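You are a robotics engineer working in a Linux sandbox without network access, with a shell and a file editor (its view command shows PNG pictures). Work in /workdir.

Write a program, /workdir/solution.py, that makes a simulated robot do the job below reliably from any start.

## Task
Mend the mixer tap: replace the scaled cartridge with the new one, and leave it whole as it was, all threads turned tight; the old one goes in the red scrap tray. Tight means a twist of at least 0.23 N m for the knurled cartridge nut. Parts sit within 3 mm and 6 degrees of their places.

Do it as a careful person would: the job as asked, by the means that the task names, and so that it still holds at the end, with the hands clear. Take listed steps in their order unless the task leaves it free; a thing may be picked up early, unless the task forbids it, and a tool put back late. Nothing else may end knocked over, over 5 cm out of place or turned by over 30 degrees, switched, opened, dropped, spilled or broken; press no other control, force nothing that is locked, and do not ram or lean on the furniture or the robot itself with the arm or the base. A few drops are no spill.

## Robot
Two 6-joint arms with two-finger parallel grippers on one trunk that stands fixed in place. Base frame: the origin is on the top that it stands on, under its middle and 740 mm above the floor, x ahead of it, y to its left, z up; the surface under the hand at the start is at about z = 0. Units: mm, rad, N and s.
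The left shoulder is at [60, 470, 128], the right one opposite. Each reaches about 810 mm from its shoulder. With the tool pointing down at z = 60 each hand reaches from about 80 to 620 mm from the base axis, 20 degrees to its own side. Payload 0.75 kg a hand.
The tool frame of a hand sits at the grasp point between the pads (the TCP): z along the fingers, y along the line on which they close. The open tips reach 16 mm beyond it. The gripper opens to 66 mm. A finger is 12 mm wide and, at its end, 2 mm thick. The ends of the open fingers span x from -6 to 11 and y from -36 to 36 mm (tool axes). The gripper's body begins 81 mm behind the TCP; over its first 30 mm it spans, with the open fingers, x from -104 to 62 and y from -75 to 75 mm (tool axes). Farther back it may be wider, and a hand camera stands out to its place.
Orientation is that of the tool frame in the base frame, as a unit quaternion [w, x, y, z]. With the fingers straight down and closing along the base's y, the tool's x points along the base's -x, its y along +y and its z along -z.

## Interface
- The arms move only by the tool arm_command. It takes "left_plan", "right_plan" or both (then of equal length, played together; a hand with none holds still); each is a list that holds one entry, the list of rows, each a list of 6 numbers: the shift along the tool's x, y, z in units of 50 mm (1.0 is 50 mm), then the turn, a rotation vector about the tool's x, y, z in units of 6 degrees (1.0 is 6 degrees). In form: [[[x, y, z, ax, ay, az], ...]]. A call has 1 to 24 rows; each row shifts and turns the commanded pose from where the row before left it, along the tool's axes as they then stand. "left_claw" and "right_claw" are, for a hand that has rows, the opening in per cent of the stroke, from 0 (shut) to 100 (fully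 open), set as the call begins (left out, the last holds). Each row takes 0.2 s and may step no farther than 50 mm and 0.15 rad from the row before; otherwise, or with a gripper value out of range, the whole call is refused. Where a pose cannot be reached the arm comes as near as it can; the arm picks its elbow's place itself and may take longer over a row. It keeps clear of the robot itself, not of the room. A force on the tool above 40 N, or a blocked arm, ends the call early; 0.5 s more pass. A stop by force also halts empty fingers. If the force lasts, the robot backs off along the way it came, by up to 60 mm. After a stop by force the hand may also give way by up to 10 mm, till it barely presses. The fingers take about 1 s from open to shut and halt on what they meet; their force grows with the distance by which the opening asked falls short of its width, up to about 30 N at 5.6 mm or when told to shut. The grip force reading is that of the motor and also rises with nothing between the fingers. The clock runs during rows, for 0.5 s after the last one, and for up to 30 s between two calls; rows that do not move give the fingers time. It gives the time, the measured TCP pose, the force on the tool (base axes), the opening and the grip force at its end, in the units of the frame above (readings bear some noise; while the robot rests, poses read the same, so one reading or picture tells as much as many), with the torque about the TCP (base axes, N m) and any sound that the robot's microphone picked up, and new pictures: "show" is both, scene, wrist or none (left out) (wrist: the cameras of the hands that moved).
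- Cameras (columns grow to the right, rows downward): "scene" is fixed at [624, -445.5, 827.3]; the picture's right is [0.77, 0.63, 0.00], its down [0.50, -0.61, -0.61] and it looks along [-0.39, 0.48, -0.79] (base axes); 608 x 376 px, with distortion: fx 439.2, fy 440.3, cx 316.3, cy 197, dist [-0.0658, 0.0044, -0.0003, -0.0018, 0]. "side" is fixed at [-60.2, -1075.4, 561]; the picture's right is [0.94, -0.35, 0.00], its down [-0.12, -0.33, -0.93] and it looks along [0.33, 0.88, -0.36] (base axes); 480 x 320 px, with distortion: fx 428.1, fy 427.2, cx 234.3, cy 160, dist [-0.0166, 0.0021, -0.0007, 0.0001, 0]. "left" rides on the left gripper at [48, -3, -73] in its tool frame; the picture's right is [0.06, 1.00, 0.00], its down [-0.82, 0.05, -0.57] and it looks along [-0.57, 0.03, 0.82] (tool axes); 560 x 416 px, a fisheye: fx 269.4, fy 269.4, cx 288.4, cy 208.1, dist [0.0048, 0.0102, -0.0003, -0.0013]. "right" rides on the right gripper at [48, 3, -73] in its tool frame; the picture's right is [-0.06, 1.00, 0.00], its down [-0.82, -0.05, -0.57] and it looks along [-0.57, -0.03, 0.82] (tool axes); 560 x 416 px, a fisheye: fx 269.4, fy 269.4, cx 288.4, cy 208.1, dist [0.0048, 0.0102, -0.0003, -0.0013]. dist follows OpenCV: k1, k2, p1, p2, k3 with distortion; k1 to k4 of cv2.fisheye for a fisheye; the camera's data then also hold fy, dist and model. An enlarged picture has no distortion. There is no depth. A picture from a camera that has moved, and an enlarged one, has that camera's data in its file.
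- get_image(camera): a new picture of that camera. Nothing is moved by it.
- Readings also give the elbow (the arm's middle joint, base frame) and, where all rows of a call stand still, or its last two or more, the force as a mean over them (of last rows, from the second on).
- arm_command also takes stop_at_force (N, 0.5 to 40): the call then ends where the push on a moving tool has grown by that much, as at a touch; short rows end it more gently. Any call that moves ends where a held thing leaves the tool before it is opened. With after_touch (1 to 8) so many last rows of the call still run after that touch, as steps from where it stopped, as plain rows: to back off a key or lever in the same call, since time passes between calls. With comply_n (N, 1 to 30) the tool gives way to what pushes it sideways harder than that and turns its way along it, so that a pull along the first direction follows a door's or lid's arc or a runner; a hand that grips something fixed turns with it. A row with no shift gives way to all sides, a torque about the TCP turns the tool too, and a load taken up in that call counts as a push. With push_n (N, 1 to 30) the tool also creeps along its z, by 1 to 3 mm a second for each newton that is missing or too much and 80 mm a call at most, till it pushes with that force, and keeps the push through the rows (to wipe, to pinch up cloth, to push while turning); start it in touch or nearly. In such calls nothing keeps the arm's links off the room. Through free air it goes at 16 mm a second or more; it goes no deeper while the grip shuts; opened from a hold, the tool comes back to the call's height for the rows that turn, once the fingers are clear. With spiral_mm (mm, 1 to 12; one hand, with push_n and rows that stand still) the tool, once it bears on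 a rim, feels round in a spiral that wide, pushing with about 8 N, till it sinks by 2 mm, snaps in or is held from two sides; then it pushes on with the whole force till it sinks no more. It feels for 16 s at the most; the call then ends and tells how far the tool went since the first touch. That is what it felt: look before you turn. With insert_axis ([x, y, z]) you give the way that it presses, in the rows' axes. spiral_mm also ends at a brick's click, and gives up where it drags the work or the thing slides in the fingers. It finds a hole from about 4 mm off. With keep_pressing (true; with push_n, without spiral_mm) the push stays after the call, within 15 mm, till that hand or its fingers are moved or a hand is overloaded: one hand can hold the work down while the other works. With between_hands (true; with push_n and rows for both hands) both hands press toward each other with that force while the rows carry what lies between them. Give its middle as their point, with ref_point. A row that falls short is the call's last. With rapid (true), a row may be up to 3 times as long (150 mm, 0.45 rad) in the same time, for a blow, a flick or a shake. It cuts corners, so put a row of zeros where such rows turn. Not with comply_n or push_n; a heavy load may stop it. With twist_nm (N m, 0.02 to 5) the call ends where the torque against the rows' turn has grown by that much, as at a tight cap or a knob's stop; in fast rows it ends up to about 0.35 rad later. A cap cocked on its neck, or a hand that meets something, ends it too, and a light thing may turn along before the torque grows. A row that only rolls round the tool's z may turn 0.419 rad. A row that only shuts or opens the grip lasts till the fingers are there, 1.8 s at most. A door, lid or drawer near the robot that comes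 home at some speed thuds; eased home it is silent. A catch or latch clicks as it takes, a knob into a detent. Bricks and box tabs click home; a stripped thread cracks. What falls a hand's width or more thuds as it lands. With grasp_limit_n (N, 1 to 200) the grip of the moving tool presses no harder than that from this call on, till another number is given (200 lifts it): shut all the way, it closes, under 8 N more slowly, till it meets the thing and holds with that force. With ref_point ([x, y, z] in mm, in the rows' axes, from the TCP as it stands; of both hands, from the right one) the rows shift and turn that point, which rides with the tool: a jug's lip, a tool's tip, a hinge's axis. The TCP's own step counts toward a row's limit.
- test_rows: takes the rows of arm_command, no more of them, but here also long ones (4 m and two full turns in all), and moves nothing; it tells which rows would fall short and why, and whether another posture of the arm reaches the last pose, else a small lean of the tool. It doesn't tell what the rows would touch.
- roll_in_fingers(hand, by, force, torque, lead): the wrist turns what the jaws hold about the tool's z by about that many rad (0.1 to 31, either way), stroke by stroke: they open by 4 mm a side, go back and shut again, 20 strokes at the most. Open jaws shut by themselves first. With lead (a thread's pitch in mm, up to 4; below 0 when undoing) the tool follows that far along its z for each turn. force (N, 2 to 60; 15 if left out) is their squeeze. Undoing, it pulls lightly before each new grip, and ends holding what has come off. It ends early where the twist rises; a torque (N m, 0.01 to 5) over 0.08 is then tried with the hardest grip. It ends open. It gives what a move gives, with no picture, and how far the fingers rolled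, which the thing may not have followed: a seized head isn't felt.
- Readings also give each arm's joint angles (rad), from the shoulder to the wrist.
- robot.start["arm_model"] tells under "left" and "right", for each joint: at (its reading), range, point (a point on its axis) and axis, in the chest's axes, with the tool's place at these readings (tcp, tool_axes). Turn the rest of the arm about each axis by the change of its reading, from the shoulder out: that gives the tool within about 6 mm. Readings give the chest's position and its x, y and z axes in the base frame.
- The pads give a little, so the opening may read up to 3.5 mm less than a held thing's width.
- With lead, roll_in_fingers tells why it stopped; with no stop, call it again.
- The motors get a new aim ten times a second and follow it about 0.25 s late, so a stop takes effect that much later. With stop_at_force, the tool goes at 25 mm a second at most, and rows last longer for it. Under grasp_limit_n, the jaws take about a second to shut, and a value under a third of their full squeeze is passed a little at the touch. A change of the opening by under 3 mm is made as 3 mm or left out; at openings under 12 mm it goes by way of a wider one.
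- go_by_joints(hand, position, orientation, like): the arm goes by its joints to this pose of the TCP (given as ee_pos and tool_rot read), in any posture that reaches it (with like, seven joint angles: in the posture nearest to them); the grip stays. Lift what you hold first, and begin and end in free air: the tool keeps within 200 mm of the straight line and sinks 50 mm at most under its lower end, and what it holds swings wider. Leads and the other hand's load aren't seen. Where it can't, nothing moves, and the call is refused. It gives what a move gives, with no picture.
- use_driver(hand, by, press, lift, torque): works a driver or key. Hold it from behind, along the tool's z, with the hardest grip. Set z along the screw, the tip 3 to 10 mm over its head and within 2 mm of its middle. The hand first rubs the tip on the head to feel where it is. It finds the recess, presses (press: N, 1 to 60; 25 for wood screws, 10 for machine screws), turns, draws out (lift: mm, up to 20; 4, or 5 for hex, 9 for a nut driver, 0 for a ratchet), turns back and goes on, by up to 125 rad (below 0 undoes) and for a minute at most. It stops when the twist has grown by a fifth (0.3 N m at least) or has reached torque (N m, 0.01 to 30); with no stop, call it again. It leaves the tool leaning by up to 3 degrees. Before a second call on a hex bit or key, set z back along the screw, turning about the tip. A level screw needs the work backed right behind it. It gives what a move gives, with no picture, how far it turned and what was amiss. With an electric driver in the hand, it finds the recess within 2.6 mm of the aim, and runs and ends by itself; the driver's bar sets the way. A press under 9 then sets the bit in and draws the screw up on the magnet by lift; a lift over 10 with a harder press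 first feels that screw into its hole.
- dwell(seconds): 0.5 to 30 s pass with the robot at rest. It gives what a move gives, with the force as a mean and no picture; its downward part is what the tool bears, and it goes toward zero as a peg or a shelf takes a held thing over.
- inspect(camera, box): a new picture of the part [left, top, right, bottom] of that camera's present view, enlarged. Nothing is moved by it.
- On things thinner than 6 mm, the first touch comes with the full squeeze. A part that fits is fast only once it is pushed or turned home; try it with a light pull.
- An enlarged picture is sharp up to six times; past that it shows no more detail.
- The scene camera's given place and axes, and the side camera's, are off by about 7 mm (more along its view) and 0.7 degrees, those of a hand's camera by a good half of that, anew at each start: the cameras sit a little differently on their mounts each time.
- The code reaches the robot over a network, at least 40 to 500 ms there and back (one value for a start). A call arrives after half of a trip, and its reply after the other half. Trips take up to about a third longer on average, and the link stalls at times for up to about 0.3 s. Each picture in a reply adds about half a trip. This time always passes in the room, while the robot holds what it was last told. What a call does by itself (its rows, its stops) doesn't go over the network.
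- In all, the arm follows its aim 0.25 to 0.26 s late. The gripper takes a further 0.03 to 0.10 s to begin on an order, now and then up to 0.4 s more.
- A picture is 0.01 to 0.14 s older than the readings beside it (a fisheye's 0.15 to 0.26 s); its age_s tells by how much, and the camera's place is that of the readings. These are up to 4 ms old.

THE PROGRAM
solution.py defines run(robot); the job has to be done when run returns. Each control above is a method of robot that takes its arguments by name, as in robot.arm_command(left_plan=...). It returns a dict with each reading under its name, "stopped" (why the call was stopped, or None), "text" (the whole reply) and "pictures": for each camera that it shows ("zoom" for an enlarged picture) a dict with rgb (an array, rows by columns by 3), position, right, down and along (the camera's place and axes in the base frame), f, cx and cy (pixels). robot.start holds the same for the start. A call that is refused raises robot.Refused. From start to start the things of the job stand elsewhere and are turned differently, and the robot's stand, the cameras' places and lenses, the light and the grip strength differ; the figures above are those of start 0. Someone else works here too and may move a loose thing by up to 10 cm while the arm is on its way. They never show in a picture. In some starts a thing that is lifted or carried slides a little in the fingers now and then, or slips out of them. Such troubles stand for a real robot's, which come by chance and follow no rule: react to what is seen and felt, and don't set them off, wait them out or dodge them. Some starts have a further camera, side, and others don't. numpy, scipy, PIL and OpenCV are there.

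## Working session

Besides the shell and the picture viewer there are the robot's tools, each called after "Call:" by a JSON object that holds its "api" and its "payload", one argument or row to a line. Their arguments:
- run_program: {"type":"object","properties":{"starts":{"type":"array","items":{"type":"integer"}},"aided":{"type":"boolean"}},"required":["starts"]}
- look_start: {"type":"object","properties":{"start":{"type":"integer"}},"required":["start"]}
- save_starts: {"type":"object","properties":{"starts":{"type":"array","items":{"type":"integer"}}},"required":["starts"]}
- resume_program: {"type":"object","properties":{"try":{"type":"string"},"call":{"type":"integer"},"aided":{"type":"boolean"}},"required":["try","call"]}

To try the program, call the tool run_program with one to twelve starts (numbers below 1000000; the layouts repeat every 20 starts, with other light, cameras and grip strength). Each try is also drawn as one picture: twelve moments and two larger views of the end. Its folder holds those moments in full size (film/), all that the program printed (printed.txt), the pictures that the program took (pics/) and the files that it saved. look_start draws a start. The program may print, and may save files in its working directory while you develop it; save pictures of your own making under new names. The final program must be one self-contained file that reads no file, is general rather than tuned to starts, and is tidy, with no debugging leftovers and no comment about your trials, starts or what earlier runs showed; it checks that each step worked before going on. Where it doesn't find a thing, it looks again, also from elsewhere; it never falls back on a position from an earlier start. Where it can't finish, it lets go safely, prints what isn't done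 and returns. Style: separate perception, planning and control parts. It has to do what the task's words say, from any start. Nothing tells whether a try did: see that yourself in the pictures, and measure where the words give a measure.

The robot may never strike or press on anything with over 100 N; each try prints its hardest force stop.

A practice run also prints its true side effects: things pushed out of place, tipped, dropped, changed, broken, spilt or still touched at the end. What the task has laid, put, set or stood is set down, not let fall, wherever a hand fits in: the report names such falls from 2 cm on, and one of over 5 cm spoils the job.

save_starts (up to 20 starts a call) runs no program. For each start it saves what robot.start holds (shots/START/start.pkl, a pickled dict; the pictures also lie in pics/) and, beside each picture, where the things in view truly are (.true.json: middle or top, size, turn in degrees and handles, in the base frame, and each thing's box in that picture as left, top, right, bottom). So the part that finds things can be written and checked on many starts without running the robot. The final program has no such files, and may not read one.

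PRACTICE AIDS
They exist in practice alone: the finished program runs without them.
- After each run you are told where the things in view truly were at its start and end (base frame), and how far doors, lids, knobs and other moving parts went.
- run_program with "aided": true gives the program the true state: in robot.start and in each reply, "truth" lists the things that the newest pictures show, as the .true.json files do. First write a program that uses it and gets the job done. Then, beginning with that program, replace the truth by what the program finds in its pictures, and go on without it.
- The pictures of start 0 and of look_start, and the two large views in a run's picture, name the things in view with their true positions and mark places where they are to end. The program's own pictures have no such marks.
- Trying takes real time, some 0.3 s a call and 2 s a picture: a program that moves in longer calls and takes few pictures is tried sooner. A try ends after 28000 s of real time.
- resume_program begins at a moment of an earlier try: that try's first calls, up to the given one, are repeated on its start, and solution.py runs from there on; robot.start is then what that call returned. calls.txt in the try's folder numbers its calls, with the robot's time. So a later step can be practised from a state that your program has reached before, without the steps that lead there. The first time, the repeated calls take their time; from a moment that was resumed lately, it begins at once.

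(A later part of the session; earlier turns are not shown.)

```bash
cd /workdir/src; cat d_arm.py; cat b_scene.py
```

```text
# ----------------------------------------------------------------------------------------------------------------------
# Control: the hands
# ----------------------------------------------------------------------------------------------------------------------

class Hand(Thing):
    """One arm with its gripper and camera. Its pose is the true one: the readings, corrected by what the camera saw."""

    PLAY = np.array([1.2, 11.0, 3.0, 2.0, 2.5, 1.2]) * 1e-3
    STIFFNESS = np.array([100, 240, 170, 50, 150, 12]) * 1e3

    def __init__(self, robot, side, base, reply):
        super().__init__(side + " hand", Shape())
        self.robot, self.side, self.base = robot, side, base
        self.nominal, self.chain = Chain(robot.start, side, base), Chain(robot.start, side, base)
        self.normal, self.evidence = np.diag(np.r_[np.full(6, 0.03), np.full(3, 15)] ** -2), np.zeros(9)
        self.slack, self.load, self.parked, self.heard = np.zeros(6), None, False, ""
        self.read(reply)
        self.lens = View(reply["pictures"][side])
        self.camera = Thing("camera", Shape(), base @ self.lens.pose)
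        self.camera.attach(self)

    def call(self, control, **arguments):
        try:
            return getattr(self.robot, control)(**arguments)
        except self.robot.Refused as refusal:
            raise Trouble(f"a call was refused: {refusal}")

    def read(self, reply):
        w, x, y, z = reply[self.side + "_tool_rot"]
        tool = self.base @ frame(Rotation.from_quat([x, y, z, w]).as_matrix(), reply[self.side + "_ee_pos"])
        joints = np.array(reply[self.side + "_joint angles"])[self.chain.moving]
        pose, jacobian = self.nominal.forward(joints)
        self.joints = joints + np.linalg.solve(jacobian, gap(tool, pose))
        self.pose = self.chain.forward(self.joints)[0]
        self.opening, self.wrist = reply[self.side + "_opening"], self.chain.spin * self.joints[5]
        self.push, self.twist = reply[self.side + "_contact_force"][2], reply[self.side + "_wrist_torque"][2]
        self.heard += str(reply.get("heard") or "")

    def learn(self, fully):
        """Takes the present pose, as a picture gave it, for right. A full view also tells of the joints' offsets."""
        if fully:
            pose, jacobian = self.nominal.forward(self.joints)
            weights = np.repeat([1.0, 250.0], 3)
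            slope = np.c_[jacobian, np.eye(6, 3)] * weights[:, None]
            self.normal += slope.T @ slope
            self.evidence += slope.T @ (gap(self.pose, pose) * weights)
            self.chain.offsets = np.linalg.solve(self.normal, self.evidence)[:6]
        self.chain.rest = np.zeros(6)
        self.chain.rest = gap(self.pose, self.chain.forward(self.joints)[0])

    def over(self, point, height, lean=0.0):
        """The pose at this height over the point, heading away from the shoulder."""
        return pointing_down([*point[:2], height], np.arctan2(*(point - self.chain.points[0])[1::-1]), lean)

    def outline(self):
        """Points on the outside of the hand and round what it holds."""
        points = hand_points(self.opening)
        if self.load:
            corners = [self.load.footprint + height * UP for height in (0, self.load.height)]
            points = np.concatenate([points, carry(self.load.pose, np.concatenate(corners))])
        return points

    def view(self, picture):
        view = View(picture)
        for outline in finger_outlines(self.opening):
            view.cover(carry(inverse(self.camera.pose), loop(outline, 3)[None, :, 0]), 0.012)
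        return view

    def settle(self):
        """Pictures are older than the readings, so the arm has to stand for a moment before one is taken."""
        self.read(self.call("dwell", seconds=0.6))

    def wide_view(self):
        return self.view(self.call("get_image", camera=self.side)["pictures"][self.side])

    def close_view(self, point, radius):
        seen_at = carry(inverse(self.camera.placed), point)
        half = min(130, self.lens.focal[0] * radius / np.linalg.norm(seen_at))
        middle = np.clip(self.lens.project(seen_at), half, self.lens.size - half)
        box = [int(value) for value in np.r_[middle - half, middle + half]]
        return self.view(self.call("inspect", camera=self.side, box=box)["pictures"]["zoom"])

    def run(self, rows, opening=None, **options):
        """Runs rows given in mm and rad; gives the reason if the call was stopped."""
        rows = (np.array(rows) / np.repeat([50, np.radians(6)], 3)).tolist()
        if opening is not None:
            options[self.side + "_claw"] = float(100 * opening / 66)
        reply = self.call("arm_command", **{self.side + "_plan": [rows]}, **options)
        self.read(reply)
        if reply["stopped"] or "push_n" in options:
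            self.slack[:] = 0
        if self.load and self.opening < self.load.width - 4:
            raise Trouble(f"the {self.load.name} slipped out of the fingers")
        return reply["stopped"]

    def set_fingers(self, opening):
        self.run(np.zeros((2, 6)), opening)

    def roll(self, angle, pace, **options):
        """Turns the last joint alone, counterclockwise as seen from above; gives the reason if it was stopped."""
        count = int(np.ceil(abs(angle) / pace))
        rows = grid(about_z=np.full(count, -angle / max(count, 1)))
        for first in range(0, count, 24):
            stopped = self.run(rows[first:first + 24], **options)
            if stopped:
                return stopped

    def _slack_after(self, travel, slack):
        """Friction leaves each joint behind its aim, by the slack, on the side from which it came."""
        ahead = np.sign(travel) * np.maximum(self.PLAY, np.sign(travel) * slack)
        return np.where(np.abs(travel) > 3e-4, ahead, slack)

    def _aim_at(self, aims, opening=None, **options):
        """Leads the joints' aims through these angles; tells if it was stopped."""
        poses = [self.nominal.forward(aim)[0] for aim in [self.joints + self.slack, *aims]]
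        moves = [inverse(before) @ after for before, after in zip(poses, poses[1:])]
        stopped = self.run([np.r_[move[:3, 3], turn_of(move[:3, :3])] for move in moves], opening, **options)
        if not stopped:
            self.slack = aims[-1] - self.joints
        return stopped

    def bear(self, force):
        """Sets the joints' aims off from where they stand, so that the hand bears straight up with this force."""
        torques = force * self.chain.forward(self.joints)[1][2]
        last = self.joints + self.slack
        aim = self.joints + torques / self.STIFFNESS + np.tanh(torques / 500) * self.PLAY
        return self._aim_at(np.linspace(last, aim, 3 + int(np.abs(aim - last).sum() / 0.04))[1:])

    def tug(self, by):
        """One brisk, short pull straight up; the inertia of what the load is stuck on keeps that in its place."""
        lift = self.chain.forward(self.joints)[1][2]
        give, aim = lift / self.STIFFNESS, self.joints + self.slack
        self._aim_at([aim + share * by * give / (lift @ give) for share in (1, 1, 1, 1, 1, 0.5, 0, 0)], rapid=True)

    def follow(self, path, opening=None):
        """Moves through these joint angles, taking up the slack of joints that turn back; tells if it was stopped."""
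        for first in range(0, len(path), 24):
            start = joints = self.joints
            slack, aims = self.slack, []
            for goal in path[first:first + 24]:
                slack, joints = self._slack_after(goal - joints, slack), goal
                aims.append(joints + slack)
            stopped = self._aim_at(aims, opening)
            if stopped:
                return stopped
            moved = np.abs(self.joints - start) > 1.5e-3
            self.slack = np.where(moved, np.sign(slack) * self.PLAY, self.slack).clip(-2 * self.PLAY, 2 * self.PLAY)

    def trim(self, change, point):
        """The joints' travel for a small change at the point, and the rise that it gives.

        A joint that has to turn back lands less surely, and is left alone if the others can do its work.
        """
        tolerance = np.array([0.3, 0.3, 1.5, 0.015, 0.015, 0.015])
        jacobian = self.chain.forward(self.joints)[1]
        jacobian[:3] += np.cross(jacobian[3:].T, point - self.pose[:3, 3]).T
        slope, wanted, options = jacobian / tolerance[:, None], change / tolerance, []
        for used in itertools.product((0, 1), repeat=6):
            part = slope * used
            travel = np.linalg.solve(part.T @ part + 100 * np.eye(6), part.T @ wanted)
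            doubt = 0.12 * self.PLAY * used + 0.25 * np.abs(self._slack_after(travel, self.slack) - self.slack)
            options.append((np.sum((part @ travel - wanted) ** 2) + np.sum((slope * doubt) ** 2), tuple(travel)))
        travel = np.array(min(options)[1])
        return travel, jacobian[2] @ travel

    def creep(self, goal, pace, tolerance=np.inf, force=13.0):
        """Brings the hand, or what it holds, up or down to the goal, keeping it in line; tells whether it got there.

        It gives up, and eases off, when the hand stays behind its aim against this force.
        """
        thing, owed, spare = self.load or self, 0.0, 3
        way = np.sign(goal[2, 3] - thing.placed[2, 3])
        while owed < 2 or (-way * self.push < force and owed < 2.5 * force):
            change, height = gap(goal, thing.placed), thing.placed[2, 3]
            if change[2] * way < 1.5:
                spare, overshot = spare - 1, change[2] * way < -2.5 - tolerance
                if spare < 0 or np.hypot(*change[:2]) < tolerance and not overshot:
                    return True
                way = -way if overshot else way
            change[2] = way * np.clip(change[2] * way, 0, pace)
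            travel, rise = self.trim(change, thing.placed[:3, 3])
            if self.follow(np.linspace(self.joints, self.joints + travel, 3 + int(np.abs(travel).sum() / 0.08))[1:]):
                return False
            asked, gained = max(rise * way, 0.5), max((thing.placed[2, 3] - height) * way, 0)
            owed = 0.0 if gained > 0.6 * asked and -way * self.push < 10 else max(0.0, owed + asked - gained)
        self.run(np.tile(np.r_[-way * owed / 4 * self.pose[2, :3], 0, 0, 0], (4, 1)))
        self.slack[:] = 0
        return False

    def press(self, force, **options):
        """Pushes straight down with this force."""
        return self.run(np.zeros((8, 6)), push_n=force, insert_axis=(-self.pose[2, :3]).tolist(), **options)


ROUND, FOUND = 360, 0.5
AROUND, SQUARE, ENDWISE = (np.arange(count) * 2 * np.pi / count for count in (12, 4, 2))

# A place where the pads may hold a part: its pose in the part's frame, the width there, and the hand's headings.
Hold = namedtuple("Hold", "pose width headings")


class Part(Thing):
    """A loose part of the tap.

    seat, entry and clear are the heights of its foot where it sits on the tap, where its close fit begins and where it
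    is free of the tap. It may be mounted in any of the turns. It is laid once a hand has set it down, as against let it
    fall. Of its holds only the first serves while it stands on its foot; width is that of the last one used.
    lying and inverted are the stances in which it may land, righted those in which to let it go so that it stands.
    """

    def __init__(self, name, shape, seat, entry, clear, sides, turns, holds):
        super().__init__(name, shape, sides=sides)
        self.seat, self.entry, self.clear, self.rest, self.turns = seat, entry, clear, seat, turns
        self.holds, self.width, self.laid, self.failed_grips = holds, holds[0].width, False, []
        self.radius, self.height = shape.cylinders[0][0], max(solid[-1] for solid in [*shape.cylinders, *shape.boxes])
        points = grid(steps(84, 12), steps(24, 12), 17)[:, :3]
        self.footprint = points[shape.distance(points) < 5] * [1, 1, 0]
        self.lying = [frame(turn([0, np.pi / 2, 0]), [-self.height / 2, 0, self.radius])]
        self.inverted = [frame(turn([np.pi, 0, 0]), self.height * UP)] if self.height < 2 * self.radius else []
        self.righted = [np.eye(4)]

    @property
    def stances(self):
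        return [np.eye(4)] + self.lying + self.inverted

    @property
    def stands(self):
        return tilt_of(self.placed) < 0.7


class Scene:
    """What is known of the things on the board. A thing is found when the share FOUND of its edges is met."""

    def __init__(self):
        self.board, self.tap, self.tray = Thing("board", BOARD), Thing("tap", TAP), Thing("scrap tray", TRAY, sides=2)
        hub = Hold(upright(13.5 * UP), 39, np.r_[steps(0.5, 0.25), steps(0.5, 0.25) + np.pi])
        handle_edges = Hold(upright([-66, 0, 12.5]), 17.5, ENDWISE)
        handle_faces = Hold(frame(turn([np.pi / 2, 0, 0]), [-36, 0, 18.5]), 7.5, ENDWISE)
        stem = Hold(upright(50 * UP), 7, SQUARE)
        self.lever = Part("lever", LEVER, 145, 159, 159, 1, [0], [hub, handle_edges, handle_faces])
        self.cover = Part("cover", COVER, 107, 134, 159, ROUND, [0], [Hold(upright(21 * UP), 47, AROUND)])
        self.nut = Part("nut", NUT, 108, 120, 159, ROUND, AROUND, [Hold(upright(15.5 * UP), 39.4, AROUND)])
        self.old = Part("old cartridge", OLD_CARTRIDGE, 101, 117, 117, 4, SQUARE, [stem])
        self.new = Part("new cartridge", NEW_CARTRIDGE, 101, 117, 117, 4, SQUARE, [stem])
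        self.nut.rest = 113
        self.lever.lying = [self.lever.lying[0] @ upright((0, 0, 0), roll) for roll in (-1.72, 1.72)]
        self.lever.righted = [frame(turn(tilt), 20 * np.sin(np.linalg.norm(tilt)) * UP)
                              for tilt in ([0, 0.96, 0], [0.7, 0, 0], [-0.7, 0, 0])]
        self.things = [self.board, self.tap, self.lever, self.cover, self.nut, self.old]
        for part in self.things[2:]:
            part.parent, part.pose = self.tap, upright(part.seat * UP)

    @property
    def landmarks(self):
        return [self.board, self.tap] + [thing for thing in self.things if thing.parent is self.tap]

    def in_tray(self, point):
        return self.tray in self.things and (np.abs(carry(inverse(self.tray.pose), point)[:2]) < (42, 55)).all()

    def over_tap(self, thing):
        return thing.placed[2, 3] > 60 and np.hypot(*gap(thing.placed, self.tap.pose)[:2]) < 30

    def sits(self, part):
        """Tells whether the part, as last measured, is in its place on the tap."""
        askew = max(abs(wrapped(yaw_of(part.pose), 2 * np.pi / part.sides)), tilt_of(part.pose))
        off = part.pose[:3, 3] - part.rest * UP
        return part.parent is self.tap and np.hypot(*off[:2]) < 2.5 and off[2] < 2.5 and askew < np.radians(5)

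    def floor(self, point):
        """The height of what a thing at this point would rest on."""
        if point[2] > BLOCK_TOP:
            return BLOCK_TOP
        on_board = -150 < point[0] < 130 and abs(point[1]) < 330
        return BOARD_TOP * on_board + TRAY_FLOOR * self.in_tray(point)

    def has_room(self, thing, pose):
        """Tells whether the thing could rest at the pose: not inside the tap, and not in the air beside it."""
        way = self.tap.shape.distance(carry(inverse(self.tap.pose) @ pose, thing.shape.middle[None]))[0]
        return 6 < way and (way < 35 or carry(pose, thing.shape.middle)[2] < BLOCK_TOP)

    def forget(self, thing):
        """Strikes a thing that is no longer where it was from the list of known things."""
        thing.attach(None)
        self.things = [other for other in self.things if other is not thing]

    def locate(self, camera, views, doubt=3.0):
        """Corrects the pose of the camera's hand, which is off by about doubt mm, by the edges of board and tap."""
        spreads = {camera.parent: np.repeat([doubt, doubt / 200], 3)}
        if views[0].fisheye:
            fit(camera, views[:1], [self.board], self.things, spreads, np.geomspace(0.012 * min(doubt, 5), 0.008, 4))
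            spreads[self.tap] = np.array([2, 2, 0, 0, 0, 0.03])
        return fit(camera, views, self.landmarks, self.things, spreads, [0.025, 0.014, 0.008, 0.004])

    def locate_anew(self, camera, view):
        """The same for a hand whose pose is only roughly known."""
        turns = grid(about_x=steps(0.2, 0.02), about_y=steps(0.2, 0.02), about_z=steps(0.15, 0.03))
        search(camera, view, self.board, self.things, camera.parent, turns, 0.022)
        self.locate(camera, [view], 15)
        return self.locate(camera, [view])

    def follow_tap(self, camera, view):
        """Looks for a tap that has been shifted, first near by and then farther off; tells whether it was found."""
        before, mm = self.tap.pose, 1 / np.linalg.norm(self.tap.pose[:3, 3] + 60 * UP - camera.placed[:3, 3])
        for span, swing in ((20, 0.3), (110, 0.7)):
            turned = [nudged(before, change) for change in grid(about_z=steps(swing, 0.1))]
            self.tap.pose = self.sweep(camera, view, self.tap, turned, span, mm)[0]
            if self.measure(camera, [view], self.tap, [2, 2, 0, 0, 0, 0.05]) >= FOUND + 0.1:
                return True
            self.tap.pose = before
        return False

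    def sweep(self, camera, view, thing, poses, span, mm):
        """Shifts each pose by up to span to where the thing's edges stand out most; gives them, the best first."""
        tries, pitch = [], max(2, span / 36)
        for thing.pose in poses:
            shifts = grid(steps(span, pitch), steps(span, pitch))
            tries.append((search(camera, view, thing, self.things, thing, shifts, 0.75 * pitch * mm), thing.pose))
        return [pose for _, pose in sorted(tries, key=lambda entry: -entry[0])]

    def measure(self, camera, views, thing, spread):
        """Fits the thing to the pictures, within about this spread, if it is there; gives the share of edges met."""
        erect = abs(thing.pose[2, 2]) > 0.8
        hand, spread = camera.parent, np.minimum(spread, [np.inf] * 5 + [1.25 / thing.sides if erect else 0.1])
        before, mm = (hand.pose, thing.pose), 1 / np.linalg.norm(thing.placed[:3, 3] - camera.placed[:3, 3])
        shifts = grid(*(steps(2.5 * doubt, 1) for doubt in spread[:3]))
        search(camera, views[-1], thing, self.things, thing, shifts, 0.8 * mm, 140)
        if spread[5] > 0.2:
            fit(camera, views, [thing], self.things, {thing: spread * [1, 1, 1, 1, 1, 0]}, np.array([2, 1]) * mm)
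        search(camera, views[-1], thing, self.things, thing, grid(about_z=steps(2.5 * spread[5], 0.02)), 0.6 * mm, 400)
        if not erect and thing.sides == 4 and thing.parent is None:
            rolls = np.outer(steps(np.pi / 4, 0.1), np.r_[0, 0, 0, thing.pose[:3, 2]])
            search(camera, views[-1], thing, self.things, thing, rolls, 0.6 * mm, 400)
        targets = list(dict.fromkeys([thing] + self.landmarks))
        spreads = {hand: np.repeat([1, 0.004], 3), thing: spread}
        share, count = fit(camera, views, targets, self.things, spreads, np.array([2.5, 1.5, 1, 0.6, 0.5]) * mm)[thing]
        share *= min(1, count / 40)
        if share < FOUND:
            hand.pose, thing.pose = before
        return share

    def best_of(self, camera, views, thing, poses, spread, least=FOUND):
        """Measures the thing starting from each of the poses and keeps the best result; tells whether it was found."""
        hand, tries = camera.parent, [(least, camera.parent.pose, thing.pose)]
        for thing.pose in poses:
            hand.pose = tries[0][1]
            tries.append((self.measure(camera, views, thing, spread), hand.pose, thing.pose))
        share, hand.pose, thing.pose = max(tries, key=lambda entry: entry[0])
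        return share > least

    def likely_places(self, camera, view, thing):
        """The places on and round the board where the picture shows something like the thing, the likeliest first."""
        xs, ys = steps(240, 3), steps(420, 3)
        points = grid(xs, ys, 25)[:, :3]
        pixels, eye = view.project(carry(inverse(camera.placed), points)), camera.placed[:3, 3]
        free = view.shows(pixels) & (np.linalg.norm(points - eye, axis=1) < 480)
        for other in self.things:
            inward = inverse(other.placed)
            free &= ~other.shape.hides(carry(inward, points), carry(inward, eye), 5)
        ground = eye + (points - eye) * (eye[2] - BOARD_TOP) / (eye[2] - 25)
        beyond = np.maximum(np.abs(ground[:, 0] + 10) - 140, np.abs(ground[:, 1]) - 330)
        regions = [(beyond < -8, 1.0), ((beyond > 8) & (ground[:, 0] < 140), 0.3)]
        if self.tray in self.things:
            off_tray = (np.abs(carry(inverse(self.tray.pose), points)[:, :2]) - (42, 55)).max(1)
            regions = [(region & (off_tray > 12), weight) for region, weight in regions] + [(off_tray < -4, 0.5)]
        colours, oddness = view.sample(pixels).reshape(len(xs), len(ys), 3), 0
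        for region, weight in regions:
            mask = np.float32(region & free).reshape(len(xs), len(ys), 1)
            usual = cv2.blur(colours * mask, (45, 45)) / (cv2.blur(mask, (45, 45))[..., None] + 1e-6)
            oddness = oddness + weight * mask[..., 0] * thing.shape.tint(colours, usual).clip(0)
        aside = np.linalg.norm(carry(inverse(camera.parent.pose), points)[:, :2], axis=1)
        oddness, places = cv2.GaussianBlur(oddness, (0, 0), 3).ravel() / (1 + (aside / 150) ** 2), []
        while len(places) < 3 and oddness.max() > 1.5:
            places.append(points[oddness.argmax()])
            oddness[np.linalg.norm(points - places[-1], axis=1) < 50] = 0
        ledge = carry(self.tap.pose, [0, np.copysign(42, eye[1] - self.tap.pose[1, 3]), BLOCK_TOP + 16])
        return places + [ledge] * bool(thing.pose[2, 3] > BLOCK_TOP - 5 and np.linalg.norm(ledge - eye) < 300)

    def recognise(self, camera, view, thing, place):
        """Tells whether the thing is near the place, and if so takes note of how it stands or lies."""
        before, mm = thing.pose, 1 / np.linalg.norm(place - camera.placed[:3, 3])
        foot, poses = np.r_[place[:2], self.floor(place)], []
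        for other in self.things:
            known = [rectangle(*box[:4], height) for box in other.shape.boxes[:2] for height in box[4:]]
            for edge in known * (other is self.tap) + [edge for edge, _ in visible_edges(other, camera, self.things)]:
                view.cover(carry(inverse(camera.placed) @ other.placed, edge), 5 * mm)
        self.things = self.things + [thing]
        for stance in thing.stances if isinstance(thing, Part) else [np.eye(4)]:
            stance = nudged(stance, np.r_[-carry(stance, thing.shape.middle)[:2], 0, 0, 0, 0])
            yaws = steps(np.pi / (thing.sides if abs(stance[2, 2]) > 0.8 else 1), 0.1)
            poses += self.sweep(camera, view, thing, [upright(foot, yaw) @ stance for yaw in yaws], 44, mm)[:3]
        poses = [pose for pose in poses if self.has_room(thing, pose)]
        if self.best_of(camera, [view], thing, poses, [2, 2, 0, 0, 0, 2], FOUND + 0.1):
            return True
        self.forget(thing)
        thing.pose = before
        return False
```

```bash
cd /workdir; ls runs | tail -15; cat src/tt.sh; ls runs/055*/ | head -30
```

```text
054_start126
054_start128
054_start131
055_start132
055_start133
055_start134
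055_start135
055_start136
055_start137
055_start138
055_start139
055_start140
055_start141
055_start142
055_start143
# tt.sh run_start from to [width]
d=$(ls -d /workdir/runs/0$(echo $1 | sed 's/_/_start/')); awk -v a=$2 -v b=$3 '$1>=a && $1<=b' $d/trace.txt | grep -Ev "${5:-measure .* 0\.[0-3][0-9] \[|locate|head pan}" | tr -s ' ' | cut -c1-${4:-150}
runs/055_start132/:
calls.txt
film
film.png
log.pkl
pics
printed.txt
solution.py
trace.txt

runs/055_start133/:
calls.txt
film
film.png
log.pkl
pics
printed.txt
solution.py
trace.txt

runs/055_start134/:
calls.txt
film
film.png
log.pkl
pics
printed.txt
solution.py
trace.txt
```

```bash
cd /workdir/src; sh tt.sh 55_140 0 600 170 | grep -E "measure (lever|cover|new cart|tap)|follow_tap|PRINT|!!" | cut -c1-150 | head -60; cat ../runs/055_start140/printed.txt | cut -c1-200
```

```text
2 follow_tap(camera)
2 measure tap 0.41 [-2.3 0.4 0. ] y0 t0.0 d[0. 0. 0. 0. 0. 0.]
2 measure tap 0.50 [-1.4 0.6 0. ] y1 t0.0 d[1.9 0.3 0. 0. 0. 0.4]
5 follow_tap(camera)
5 measure tap 0.54 [-0.5 0.3 0. ] y0 t0.0 d[ 1.8 -0. 0. 0. 0. -0. ]
5 measure tap 0.54 [-0.5 0.3 0. ] y0 t0.0 d[ 2.9 0. 0. 0. 0. -0.1]
6 measure new cartridge 1.00 [ 17.2 201.6 9. ] y24 t0.0 d[0.2 0.6 0. 0. 0. 7.1]
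6 measure new cartridge 1.00 [ 17.2 201.6 9. ] y24 t0.0 d[0.2 0.6 0. 0. 0. 1.4]
6 measure new cartridge 1.00 [ 17.3 201.6 9. ] y25 t0.0 d[ 0.3 0.6 0. 0. 0. -9.6]
6 measure new cartridge 0.41 [ -6.4 189.1 21.5] y29 t90.0 d[0. 0. 0. 0. 0. 0.]
12 measure lever 0.75 [ 1.1 0.1 144.8] y-0 t0.2 d[ 0.1 0.1 -0.2 -0.2 -0.1 -0.7]
16 measure lever 0.83 [ 0.7 0.1 145.3] y-0 t0.2 d[-0.3 -0. 0.4 0.1 0.3 -0. ]
21 !! heard: pop | stopped in row 8 (left hand): the force on the tool passed its limit at 40 N (the readings are from after the stop); the commanded 
30 measure lever 0.71 [-40.4 278.8 64.2] y-1 t2.7 d[ 1.5 0.3 1.8 -0.4 3.2 1. ] inhand [ 3.5 0.1 11.8]
43 measure lever 0.80 [-42.1 280.1 8.6] y1 t0.4 d[-1.1 0.2 0. 0. 0. 0.9]
50 measure cover 0.84 [ 2.6 -0.5 107. ] y-1 t0.3 d[-0.6 -0.3 0. -0.1 0.3 -0. ]
55 measure cover 0.80 [ 2.7 -0.3 106.9] y-1 t0.4 d[ 0.1 0.1 -0.1 -0.1 0.1 0. ]
73 measure cover 0.92 [ 61.9 -240.6 63.8] y0 t0.4 d[ 0.5 -0.4 -0.5 0.1 0.3 -0. ] inhand [3. 0.1 8.9]
84 measure cover 0.90 [ 58.7 -240.6 9.9] y0 t0.5 d[-0.3 0.2 0. -0. -0. -0. ]
231 measure new cartridge 0.93 [ 16.9 201. 9. ] y24 t0.0 d[-0.3 -0.6 0. 0. 0. -1.2]
236 measure new cartridge 0.83 [ 16.6 201. 9. ] y25 t0.0 d[-0.3 -0.1 0. 0. 0. 1.5]
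248 measure new cartridge 0.62 [ 4.9 0.5 137. ] y-92 t1.0 d[0.4 0.2 5.4 0.1 0.8 0. ] inhand [ 0.8 0.3 13.4]
252 measure new cartridge 0.62 [ 3.1 -0. 121.3] y-92 t1.3 d[-0.2 0.1 0.2 0.1 -0.1 -0. ] inhand [ 0.7 0.4 13.6]
266 measure new cartridge 0.89 [ 3.2 -0.7 101. ] y-92 t0.5 d[-0.5 0.1 -1.8 -1.4 -0.8 0.6]
279 PRINT Trouble: the nut is not where it was
393 !! stopped in row 5 (right hand): the torque grew by the amount asked; the commanded pose is now the measured one
415 measure new cartridge 0.97 [ 3.3 -0.8 100.8] y-92 t0.0 d[-0.3 0. -0.2 0. 0. -0.3]
421 measure cover 0.91 [ 59.2 -240.7 9.9] y0 t0.5 d[ 0.6 -0. 0. 0. 0. 0. ]
425 measure cover 0.95 [ 58.9 -240.7 9.9] y0 t0.5 d[-0.4 -0.1 0. 0. 0. -0. ]
438 measure cover 0.92 [ 4.1 2.3 170.1] y-2 t0.3 d[ 0.4 0.2 0.8 -0.4 0.1 0. ] inhand [2.5 0.1 9.1]
443 measure cover 0.97 [ 2.9 -0.4 143.9] y-2 t2.2 d[-0. 0. 0. -0. -0. 0.] inhand [2.5 0.1 9.1]
463 measure cover 0.83 [ 3.2 -0.5 107.6] y-2 t1.3 d[-0.2 0.1 0. 0.6 -0.6 0. ]
470 measure lever 0.76 [-41.9 280.4 8.6] y-0 t0.4 d[ 0.2 0.2 0. -0. -0. -1. ]
474 measure lever 0.75 [-41.5 280.4 8.6] y-0 t0.4 d[0.4 0. 0. 0. 0. 0.2]
490 measure lever 0.67 [ -0.4 -0.1 186.8] y-2 t0.3 d[ 0.1 0.1 -0.1 0. 0. 0.2] inhand [2. 0.1 6.5]
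497 measure lever 0.72 [ 5.1 -1.4 169.1] y-1 t2.1 d[-0.1 0.1 0.1 0. -0.1 0.1] inhand [1.9 0.1 6.6]
519 !! the left tool went since the first touch: [0.2, -0.3, -0.6]
529 measure lever 0.79 [ 3.8 -1.6 145.9] y3 t0.4 d[ 0.3 0.1 -1.1 2.1 1.4 0.6]
537 measure lever 0.84 [ 3.4 -1.3 145.7] y3 t0.7 d[ 0.1 -0.1 0.7 0.4 -0.5 -0.1]
550 !! heard: snap | stopped in row 2 (right hand): the force on the tool passed its limit at 40 N (the readings are from after the stop); the command
558 measure lever 0.89 [ 3.3 -1.5 144.7] y3 t0.6 d[-0.1 -0.3 -1. 0.1 0.1 -0.3]
558 PRINT The tap is mended.
279 Trouble: the nut is not where it was
558 The tap is mended.
calls 562 pics 96 clock 850.7 real 1572 cpu 56
```

View /workdir/runs/055_start140/film.png

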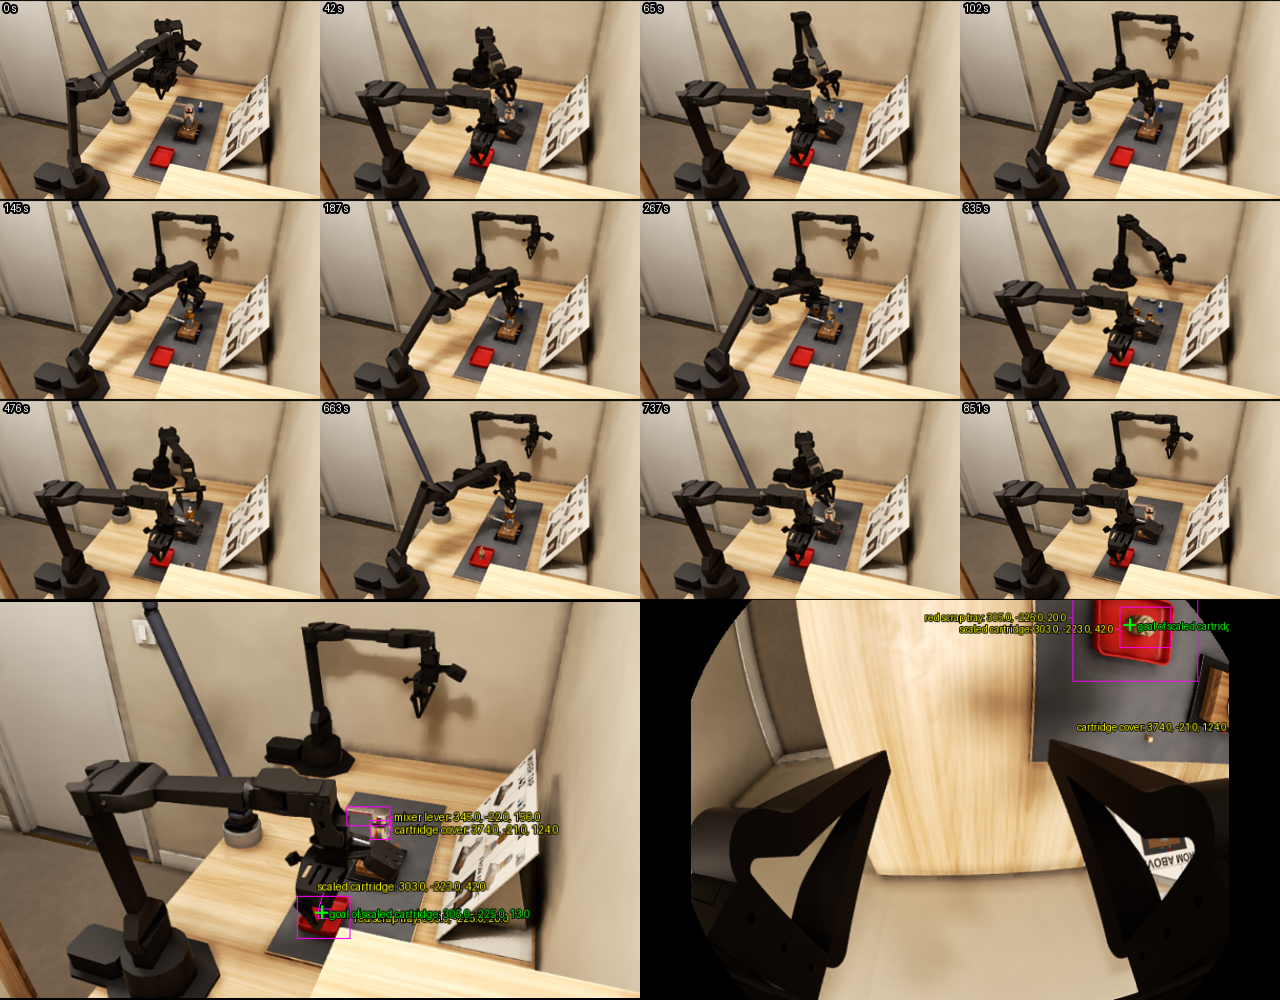

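```bash
cd /workdir/src; cat dbg.py | head -120; sed -n 500,522p ../runs/055_start140/calls.txt | cut -c1-200
```

```text
import pickle, time, traceback, functools
np.set_printoptions(precision=1,suppress=True,linewidth=220)
LOG=[]; EV=[]; DEPTH=[0]; JOB=[None]; T0=time.time()
def pack(r):
    r=dict(r)
    if r.get('pictures'): r['pictures']={c:dict(p,rgb=cv2.imencode('.png',np.asarray(p['rgb']))[1]) for c,p in r['pictures'].items()}
    return r
def state():
    j=JOB[0]
    if j is None: return None
    s=j.scene; S={t.name:(t.pose.copy(),t.parent and t.parent.name) for t in s.things}
    for h in j.hands: S[h.name]=(h.pose.copy(),h.camera.pose,h.opening)
    return S
class Spy:
    def __init__(s,robot): s._r=robot; s.start=robot.start; s.Refused=robot.Refused; LOG.append(('start',{},pack(robot.start),None))
    def __getattr__(s,name):
        def f(**k):
            st=state(); r=getattr(s._r,name)(**k); LOG.append((name,k,pack(r),st))
            x=extra(r) if name=='arm_command' else []
            if x: ev('  !! '+' | '.join(x)[:260])
            return r
        return f
def extra(r): return [l for l in r['text'].split('\n') if l and not l.startswith(('stops so far','left_','right_','chest','clock','left joints','right joints','truth','head pan'))]
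def ev(t): EV.append((len(LOG)-1,'  '*DEPTH[0]+t,state()))
def short(a):
    if isinstance(a,Thing): return a.name
    if isinstance(a,np.ndarray) and a.shape==(4,4): return '%s'%a[:3,3]
    if isinstance(a,Grip): return 'w%.0f z%s'%(a.width,a.pose[:3,2])
    if isinstance(a,(list,tuple,np.ndarray,View,Scene,Job)): return ''
    return '%.3g'%a if isinstance(a,float) else str(a)
def where(t): P=t.placed; return '%s y%.0f t%.1f'%(P[:3,3],57.3*yaw_of(P),57.3*tilt_of(P))
def trace(cls,name,after=None,head=True):
    f=getattr(cls,name)
    @functools.wraps(f)
    def g(self,*a,**k):
        t=name+'('+','.join(x for x in map(short,a) if x)+')'
        if head: ev(t); DEPTH[0]+=1
        try: r=f(self,*a,**k)
        finally: DEPTH[0]-=head
        if after: ev(('= ' if head else t+' ')+after(self,r,*a,**k))
        return r
    setattr(cls,name,g)
for n in 'survey pick insert move approach unscrew tighten grip_nut press_home recover stand_up seek seek_on_tap'.split():
    if hasattr(Job,n): trace(Job,n)
trace(Job,'travel',lambda s,r,h,g,*a,**k:'miss %s q %s'%(gap(g,h.pose)*[1,1,1,57,57,57],np.array2string(h.joints,precision=2)),False)
trace(Hand,'set_fingers',lambda s,r,*a:'-> %.1f at %s'%(s.opening,s.pose[:3,3]),False)
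trace(Hand,'press',lambda s,r,*a,**k:'%s %s'%(k,where(s.load or s)),False)
trace(Hand,'roll',lambda s,r,*a,**k:'q6 %.3f Tz %.2f at %s'%(s.joints[5],s.twist,s.pose[:3,3]),False)
trace(Hand,'bear',lambda s,r,*a:'%s F%.0f'%(s.pose[:3,3],s.push),False)
trace(Hand,'tug',lambda s,r,*a:'%s'%(s.pose[:3,3]),False)
trace(Scene,'follow_tap',lambda s,r,*a:where(s.tap))
trace(Scene,'recognise',lambda s,r,c,v,t,p:'%s %s'%(p,r),False)
_measure=Scene.measure
def measure(s,c,v,t,*a,**k):
    p=t.pose; r=_measure(s,c,v,t,*a,**k); ev('measure %s %.2f %s d%s'%(t.name,r,where(t),gap(t.pose,p)*[1,1,1,57,57,57])+(' inhand %s'%carry(t.pose,t.holds[0].pose[:3,3]) if isinstance(t.parent,Hand) else '')); return r
Scene.measure=measure
_locate=Scene.locate
def locate(s,c,v,*a,**k):
    p=c.parent.pose; r=_locate(s,c,v,*a,**k); ev('locate %s b %.2f/%d t %.2f/%d d%s tap %s %.1f'%('W' if v[0].fisheye else 'z',*r[s.board],*r[s.tap],gap(c.parent.pose,p)*[1,1,1,57,57,57],s.tap.pose[:2,3],57.3*yaw_of(s.tap.pose))); return r
Scene.locate=locate
_creep,_follow,TRACK=Hand.creep,Hand.follow,[]
def follow(s,*a,**k): r=_follow(s,*a,**k); TRACK.append(((s.load or s).placed,s.push)); return r
def creep(s,goal,*a,**k):
    TRACK[:]=[((s.load or s).placed,s.push)]; r='exc'
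    try: r=_creep(s,goal,*a,**k); return r
    finally: ev('creep %s %s: '%(goal[:3,3],r)+' '.join('%.1f/%.0f/%.1f%s'%(np.hypot(*g[:2]),-g[2],57*np.linalg.norm(g[3:]),'[F%.0f]'%f if abs(f)>9 else '') for g,f in((gap(goal,p),f) for p,f in TRACK)))
Hand.creep,Hand.follow=creep,follow
_init=Job.__init__
def init(s,robot): _init(s,robot); JOB[0]=s
Job.__init__=init
_print=print
def print(*a): ev('PRINT '+' '.join(map(str,a))); _print(len(LOG)-1,*a)
_run=run
def run(robot):
    try: _run(Spy(robot))
    except Exception: print(traceback.format_exc()[-1500:])
    finally:
        open('trace.txt','w').write('\n'.join('%d %s'%e[:2] for e in EV)+'\n'); pickle.dump((LOG,EV),open('log.pkl','wb'))
        _print('calls',len(LOG),'pics',sum(1 for l in LOG if l[2].get('pictures')),'clock',[l[2]['clock'] for l in LOG if 'clock' in l[2]][-1],'real %.0f cpu %.0f'%(time.time()-T0,time.process_time()))
500 744.9 s arm_command
501 745.9 s arm_command
502 746.9 s arm_command
503 747.9 s arm_command
504 748.9 s arm_command
505 750.1 s arm_command
506 751.1 s arm_command
507 752.0 s arm_command
508 753.0 s arm_command
509 754.0 s arm_command
510 755.1 s arm_command
511 756.1 s arm_command
512 757.0 s arm_command
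513 758.0 s arm_command
514 759.0 s arm_command
515 760.0 s arm_command
516 761.0 s arm_command
517 762.0 s arm_command
518 763.3 s arm_command
519 781.7 s arm_command
520 782.9 s arm_command
521 784.1 s arm_command
522 785.1 s arm_command
```

```bash
cd /workdir/runs; for d in 055_* 052_* 046_* 044_*; do echo -n "$d: "; grep -E "measure lever" $d/trace.txt | tail -1 | tr -s ' ' | cut -c1-60 | tr '\n' ' '; echo -n " | "; grep -E "measure (cover)" $d/trace.txt | tail -1 | tr -s ' ' | sed 's/.*\] \(y-*[0-9]*\) t.*/\1/' | tr '\n' ' '; grep -E "press\(6" $d/trace.txt | awk '{print $1, $(NF-3), $(NF-2), $(NF-1)}' | tr '\n' ';'; echo; done
```

```text
055_start132: 500 measure lever 0.79 [ 1.6 1. 145.1] y0 t0.6 d[ 0.5 0.1 -0  | y0 
055_start133: 514 measure lever 0.85 [ 3.5 0.4 145.4] y-1 t0.3 d[ 0.6 0.1   | y0 
055_start134: 501 measure lever 0.94 [ 0.7 -1.2 143.9] y0 t0.7 d[ 0.2 -0.6  | y-0 
055_start135: 510 measure lever 0.83 [ 2.2 1.7 145.3] y0 t0.4 d[ 0.1 0.4 -  | y-0 
055_start136: 511 measure lever 0.79 [ 1.7 1. 145.2] y0 t0.5 d[ 0.5 0.2 -1  | y-0 
055_start137: 490 measure lever 0.82 [ 0.8 0. 145.1] y-1 t0.3 d[-0.1 0.1 -  | y-1 
055_start138: 511 measure lever 0.91 [ 1.4 -0.2 144.7] y-0 t0.2 d[-0.1 0.1  | y-1 
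055_start139: 557 measure lever 0.91 [ 1.3 -1.3 144.9] y-1 t0.2 d[ 0.1 -0.  | y-1 
055_start140: 558 measure lever 0.89 [ 3.3 -1.5 144.7] y3 t0.6 d[-0.1 -0.3  | y-2 519 147. ] y3;
055_start141: 489 measure lever 0.81 [ 1. -0.2 145.2] y-1 t0.9 d[ 0.3 -0.   | y-0 
055_start142: 514 measure lever 0.84 [ -0.3 -1.4 145.6] y1 t0.8 d[ 0.1 -0.  | y0 
055_start143: 491 measure lever 0.81 [ 0. -0.2 145.6] y-1 t0.7 d[ 0.1 -0.   | y-0 464 -0.2 145.6] y-1;
052_start120: 540 measure lever 0.86 [ 5.6 -7.1 145. ] y-6 t0.2 d[ 0. 0.1   | y-6 
052_start121: 495 measure lever 0.88 [ 1.1 0.7 145.1] y-5 t0.8 d[ 0.1 -0.4  | y-2 
052_start122: 42 measure lever 0.84 [-40.2 221.1 8.6] y1 t0.5 d[-1.1 -0.5   | y0 
052_start123: 491 measure lever 0.85 [ 3.7 1.6 145.5] y0 t1.0 d[-0. -0.4 -  | y3 
052_start124: 504 measure lever 0.92 [ 5.8 -3.1 144.9] y-4 t0.7 d[ 0.4 0.1  | y-5 
052_start125: 518 measure lever 0.89 [ 7.3 6. 145.1] y8 t0.4 d[ 0.2 -0.2 -  | y7 
052_start126: 522 measure lever 0.83 [ 3.1 0.6 145. ] y-0 t0.6 d[ 0.1 -0.1  | y-0 
052_start127: 485 measure lever 0.88 [ 1. 0.1 145.1] y-1 t0.4 d[ 0.6 -0.1   | y0 
052_start128: 604 measure lever 0.85 [ 2. 0.8 145.3] y0 t0.1 d[-0.2 -0.2 -  | y-2 575 2. 146.3] y-0;
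052_start129: 515 measure lever 0.83 [ 1. 0.9 145.2] y-2 t0.4 d[ 0.4 0.2 -  | y-2 
052_start130: 506 measure lever 0.92 [ 5.4 -2.4 144.9] y-3 t0.4 d[ 0.3 0.2  | y-4 
052_start131: 515 measure lever 0.92 [ 0.4 0.1 144.8] y0 t0.2 d[-0. 0. -0.  | y-0 
046_start108:  | 
046_start109:  | 
046_start110:  | 
046_start111:  | 
046_start112:  | 
046_start113:  | 
046_start114:  | 
046_start115:  | 
046_start116:  | 
046_start117:  | 
046_start118:  | 
046_start119:  | 
044_start100: 521 measure lever 0.80 [ 4.1 -5.2 146.1] y-4 t0.6 d[-0. 0.2   | y-5 
044_start101: 505 measure lever 0.75 [ -6.6 -1.2 145.5] y-7 t0.3 d[ 0.1 -0  | y-5 
044_start102: 517 measure lever 0.91 [ 0.6 -1.7 144.7] y-1 t0.4 d[-0. -0.3  | y-0 
044_start103: 489 measure lever 0.74 [ 4.4 4.6 145.7] y3 t0.7 d[ 0.1 -0.1   | y4 
044_start104: 509 measure lever 0.91 [ 4.2 -3.8 144.5] y-4 t0.2 d[ 0.1 -0.  | y-3 
044_start105: 521 measure lever 0.83 [ 1.1 2. 145.6] y1 t0.5 d[ 0.1 0.1 -0  | y0 308 117. ] y150;
044_start106: 506 measure lever 0.84 [ 0.9 0. 145. ] y-0 t0.5 d[ 0.3 -0.2   | y0 
044_start107: 506 measure lever 0.90 [ 3.5 -0. 145. ] y0 t0.5 d[ 0.2 -0.4   | y-0 
044_start96: 475 measure lever 0.74 [ -1.8 1.8 145.6] y-2 t0.3 d[ 0.1 -0.  | y-1 447 -0.6 145.2] y-2;
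044_start97: 473 measure lever 0.89 [ 2.5 -1.2 145.1] y-3 t0.4 d[ 0.5 -0.  | y-1 
044_start98: 500 measure lever 0.86 [ 5.5 -4.3 144.6] y-4 t0.1 d[ 0.3 -0.  | y-5 
044_start99: 521 measure lever 0.87 [ 0.2 -0.6 145.2] y2 t0.2 d[-0. 0.1 -  | y0 grep: 046_start108/trace.txt: No such file or directory
grep: 046_start108/trace.txt: No such file or directory
grep: 046_start108/trace.txt: No such file or directory
grep: 046_start109/trace.txt: No such file or directory
grep: 046_start109/trace.txt: No such file or directory
grep: 046_start109/trace.txt: No such file or directory
grep: 046_start110/trace.txt: No such file or directory
grep: 046_start110/trace.txt: No such file or directory
grep: 046_start110/trace.txt: No such file or directory
grep: 046_start111/trace.txt: No such file or directory
grep: 046_start111/trace.txt: No such file or directory
grep: 046_start111/trace.txt: No such file or directory
grep: 046_start112/trace.txt: No such file or directory
grep: 046_start112/trace.txt: No such file or directory
grep: 046_start112/trace.txt: No such file or directory
grep: 046_start113/trace.txt: No such file or directory
grep: 046_start113/trace.txt: No such file or directory
grep: 046_start113/trace.txt: No such file or directory
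grep: 046_start114/trace.txt: No such file or directory
grep: 046_start114/trace.txt: No such file or directory
grep: 046_start114/trace.txt: No such file or directory
grep: 046_start115/trace.txt: No such file or directory
grep: 046_start115/trace.txt: No such file or directory
grep: 046_start115/trace.txt: No such file or directory
grep: 046_start116/trace.txt: No such file or directory
grep: 046_start116/trace.txt: No such file or directory
grep: 046_start116/trace.txt: No such file or directory
grep: 046_start117/trace.txt: No such file or directory
grep: 046_start117/trace.txt: No such file or directory
grep: 046_start117/trace.txt: No such file or directory
grep: 046_start118/trace.txt: No such file or directory
grep: 046_start118/trace.txt: No such file or directory
grep: 046_start118/trace.txt: No such file or directory
grep: 046_start119/trace.txt: No such file or directory
grep: 046_start119/trace.txt: No such file or directory
grep: 046_start119/trace.txt: No such file or directory
```

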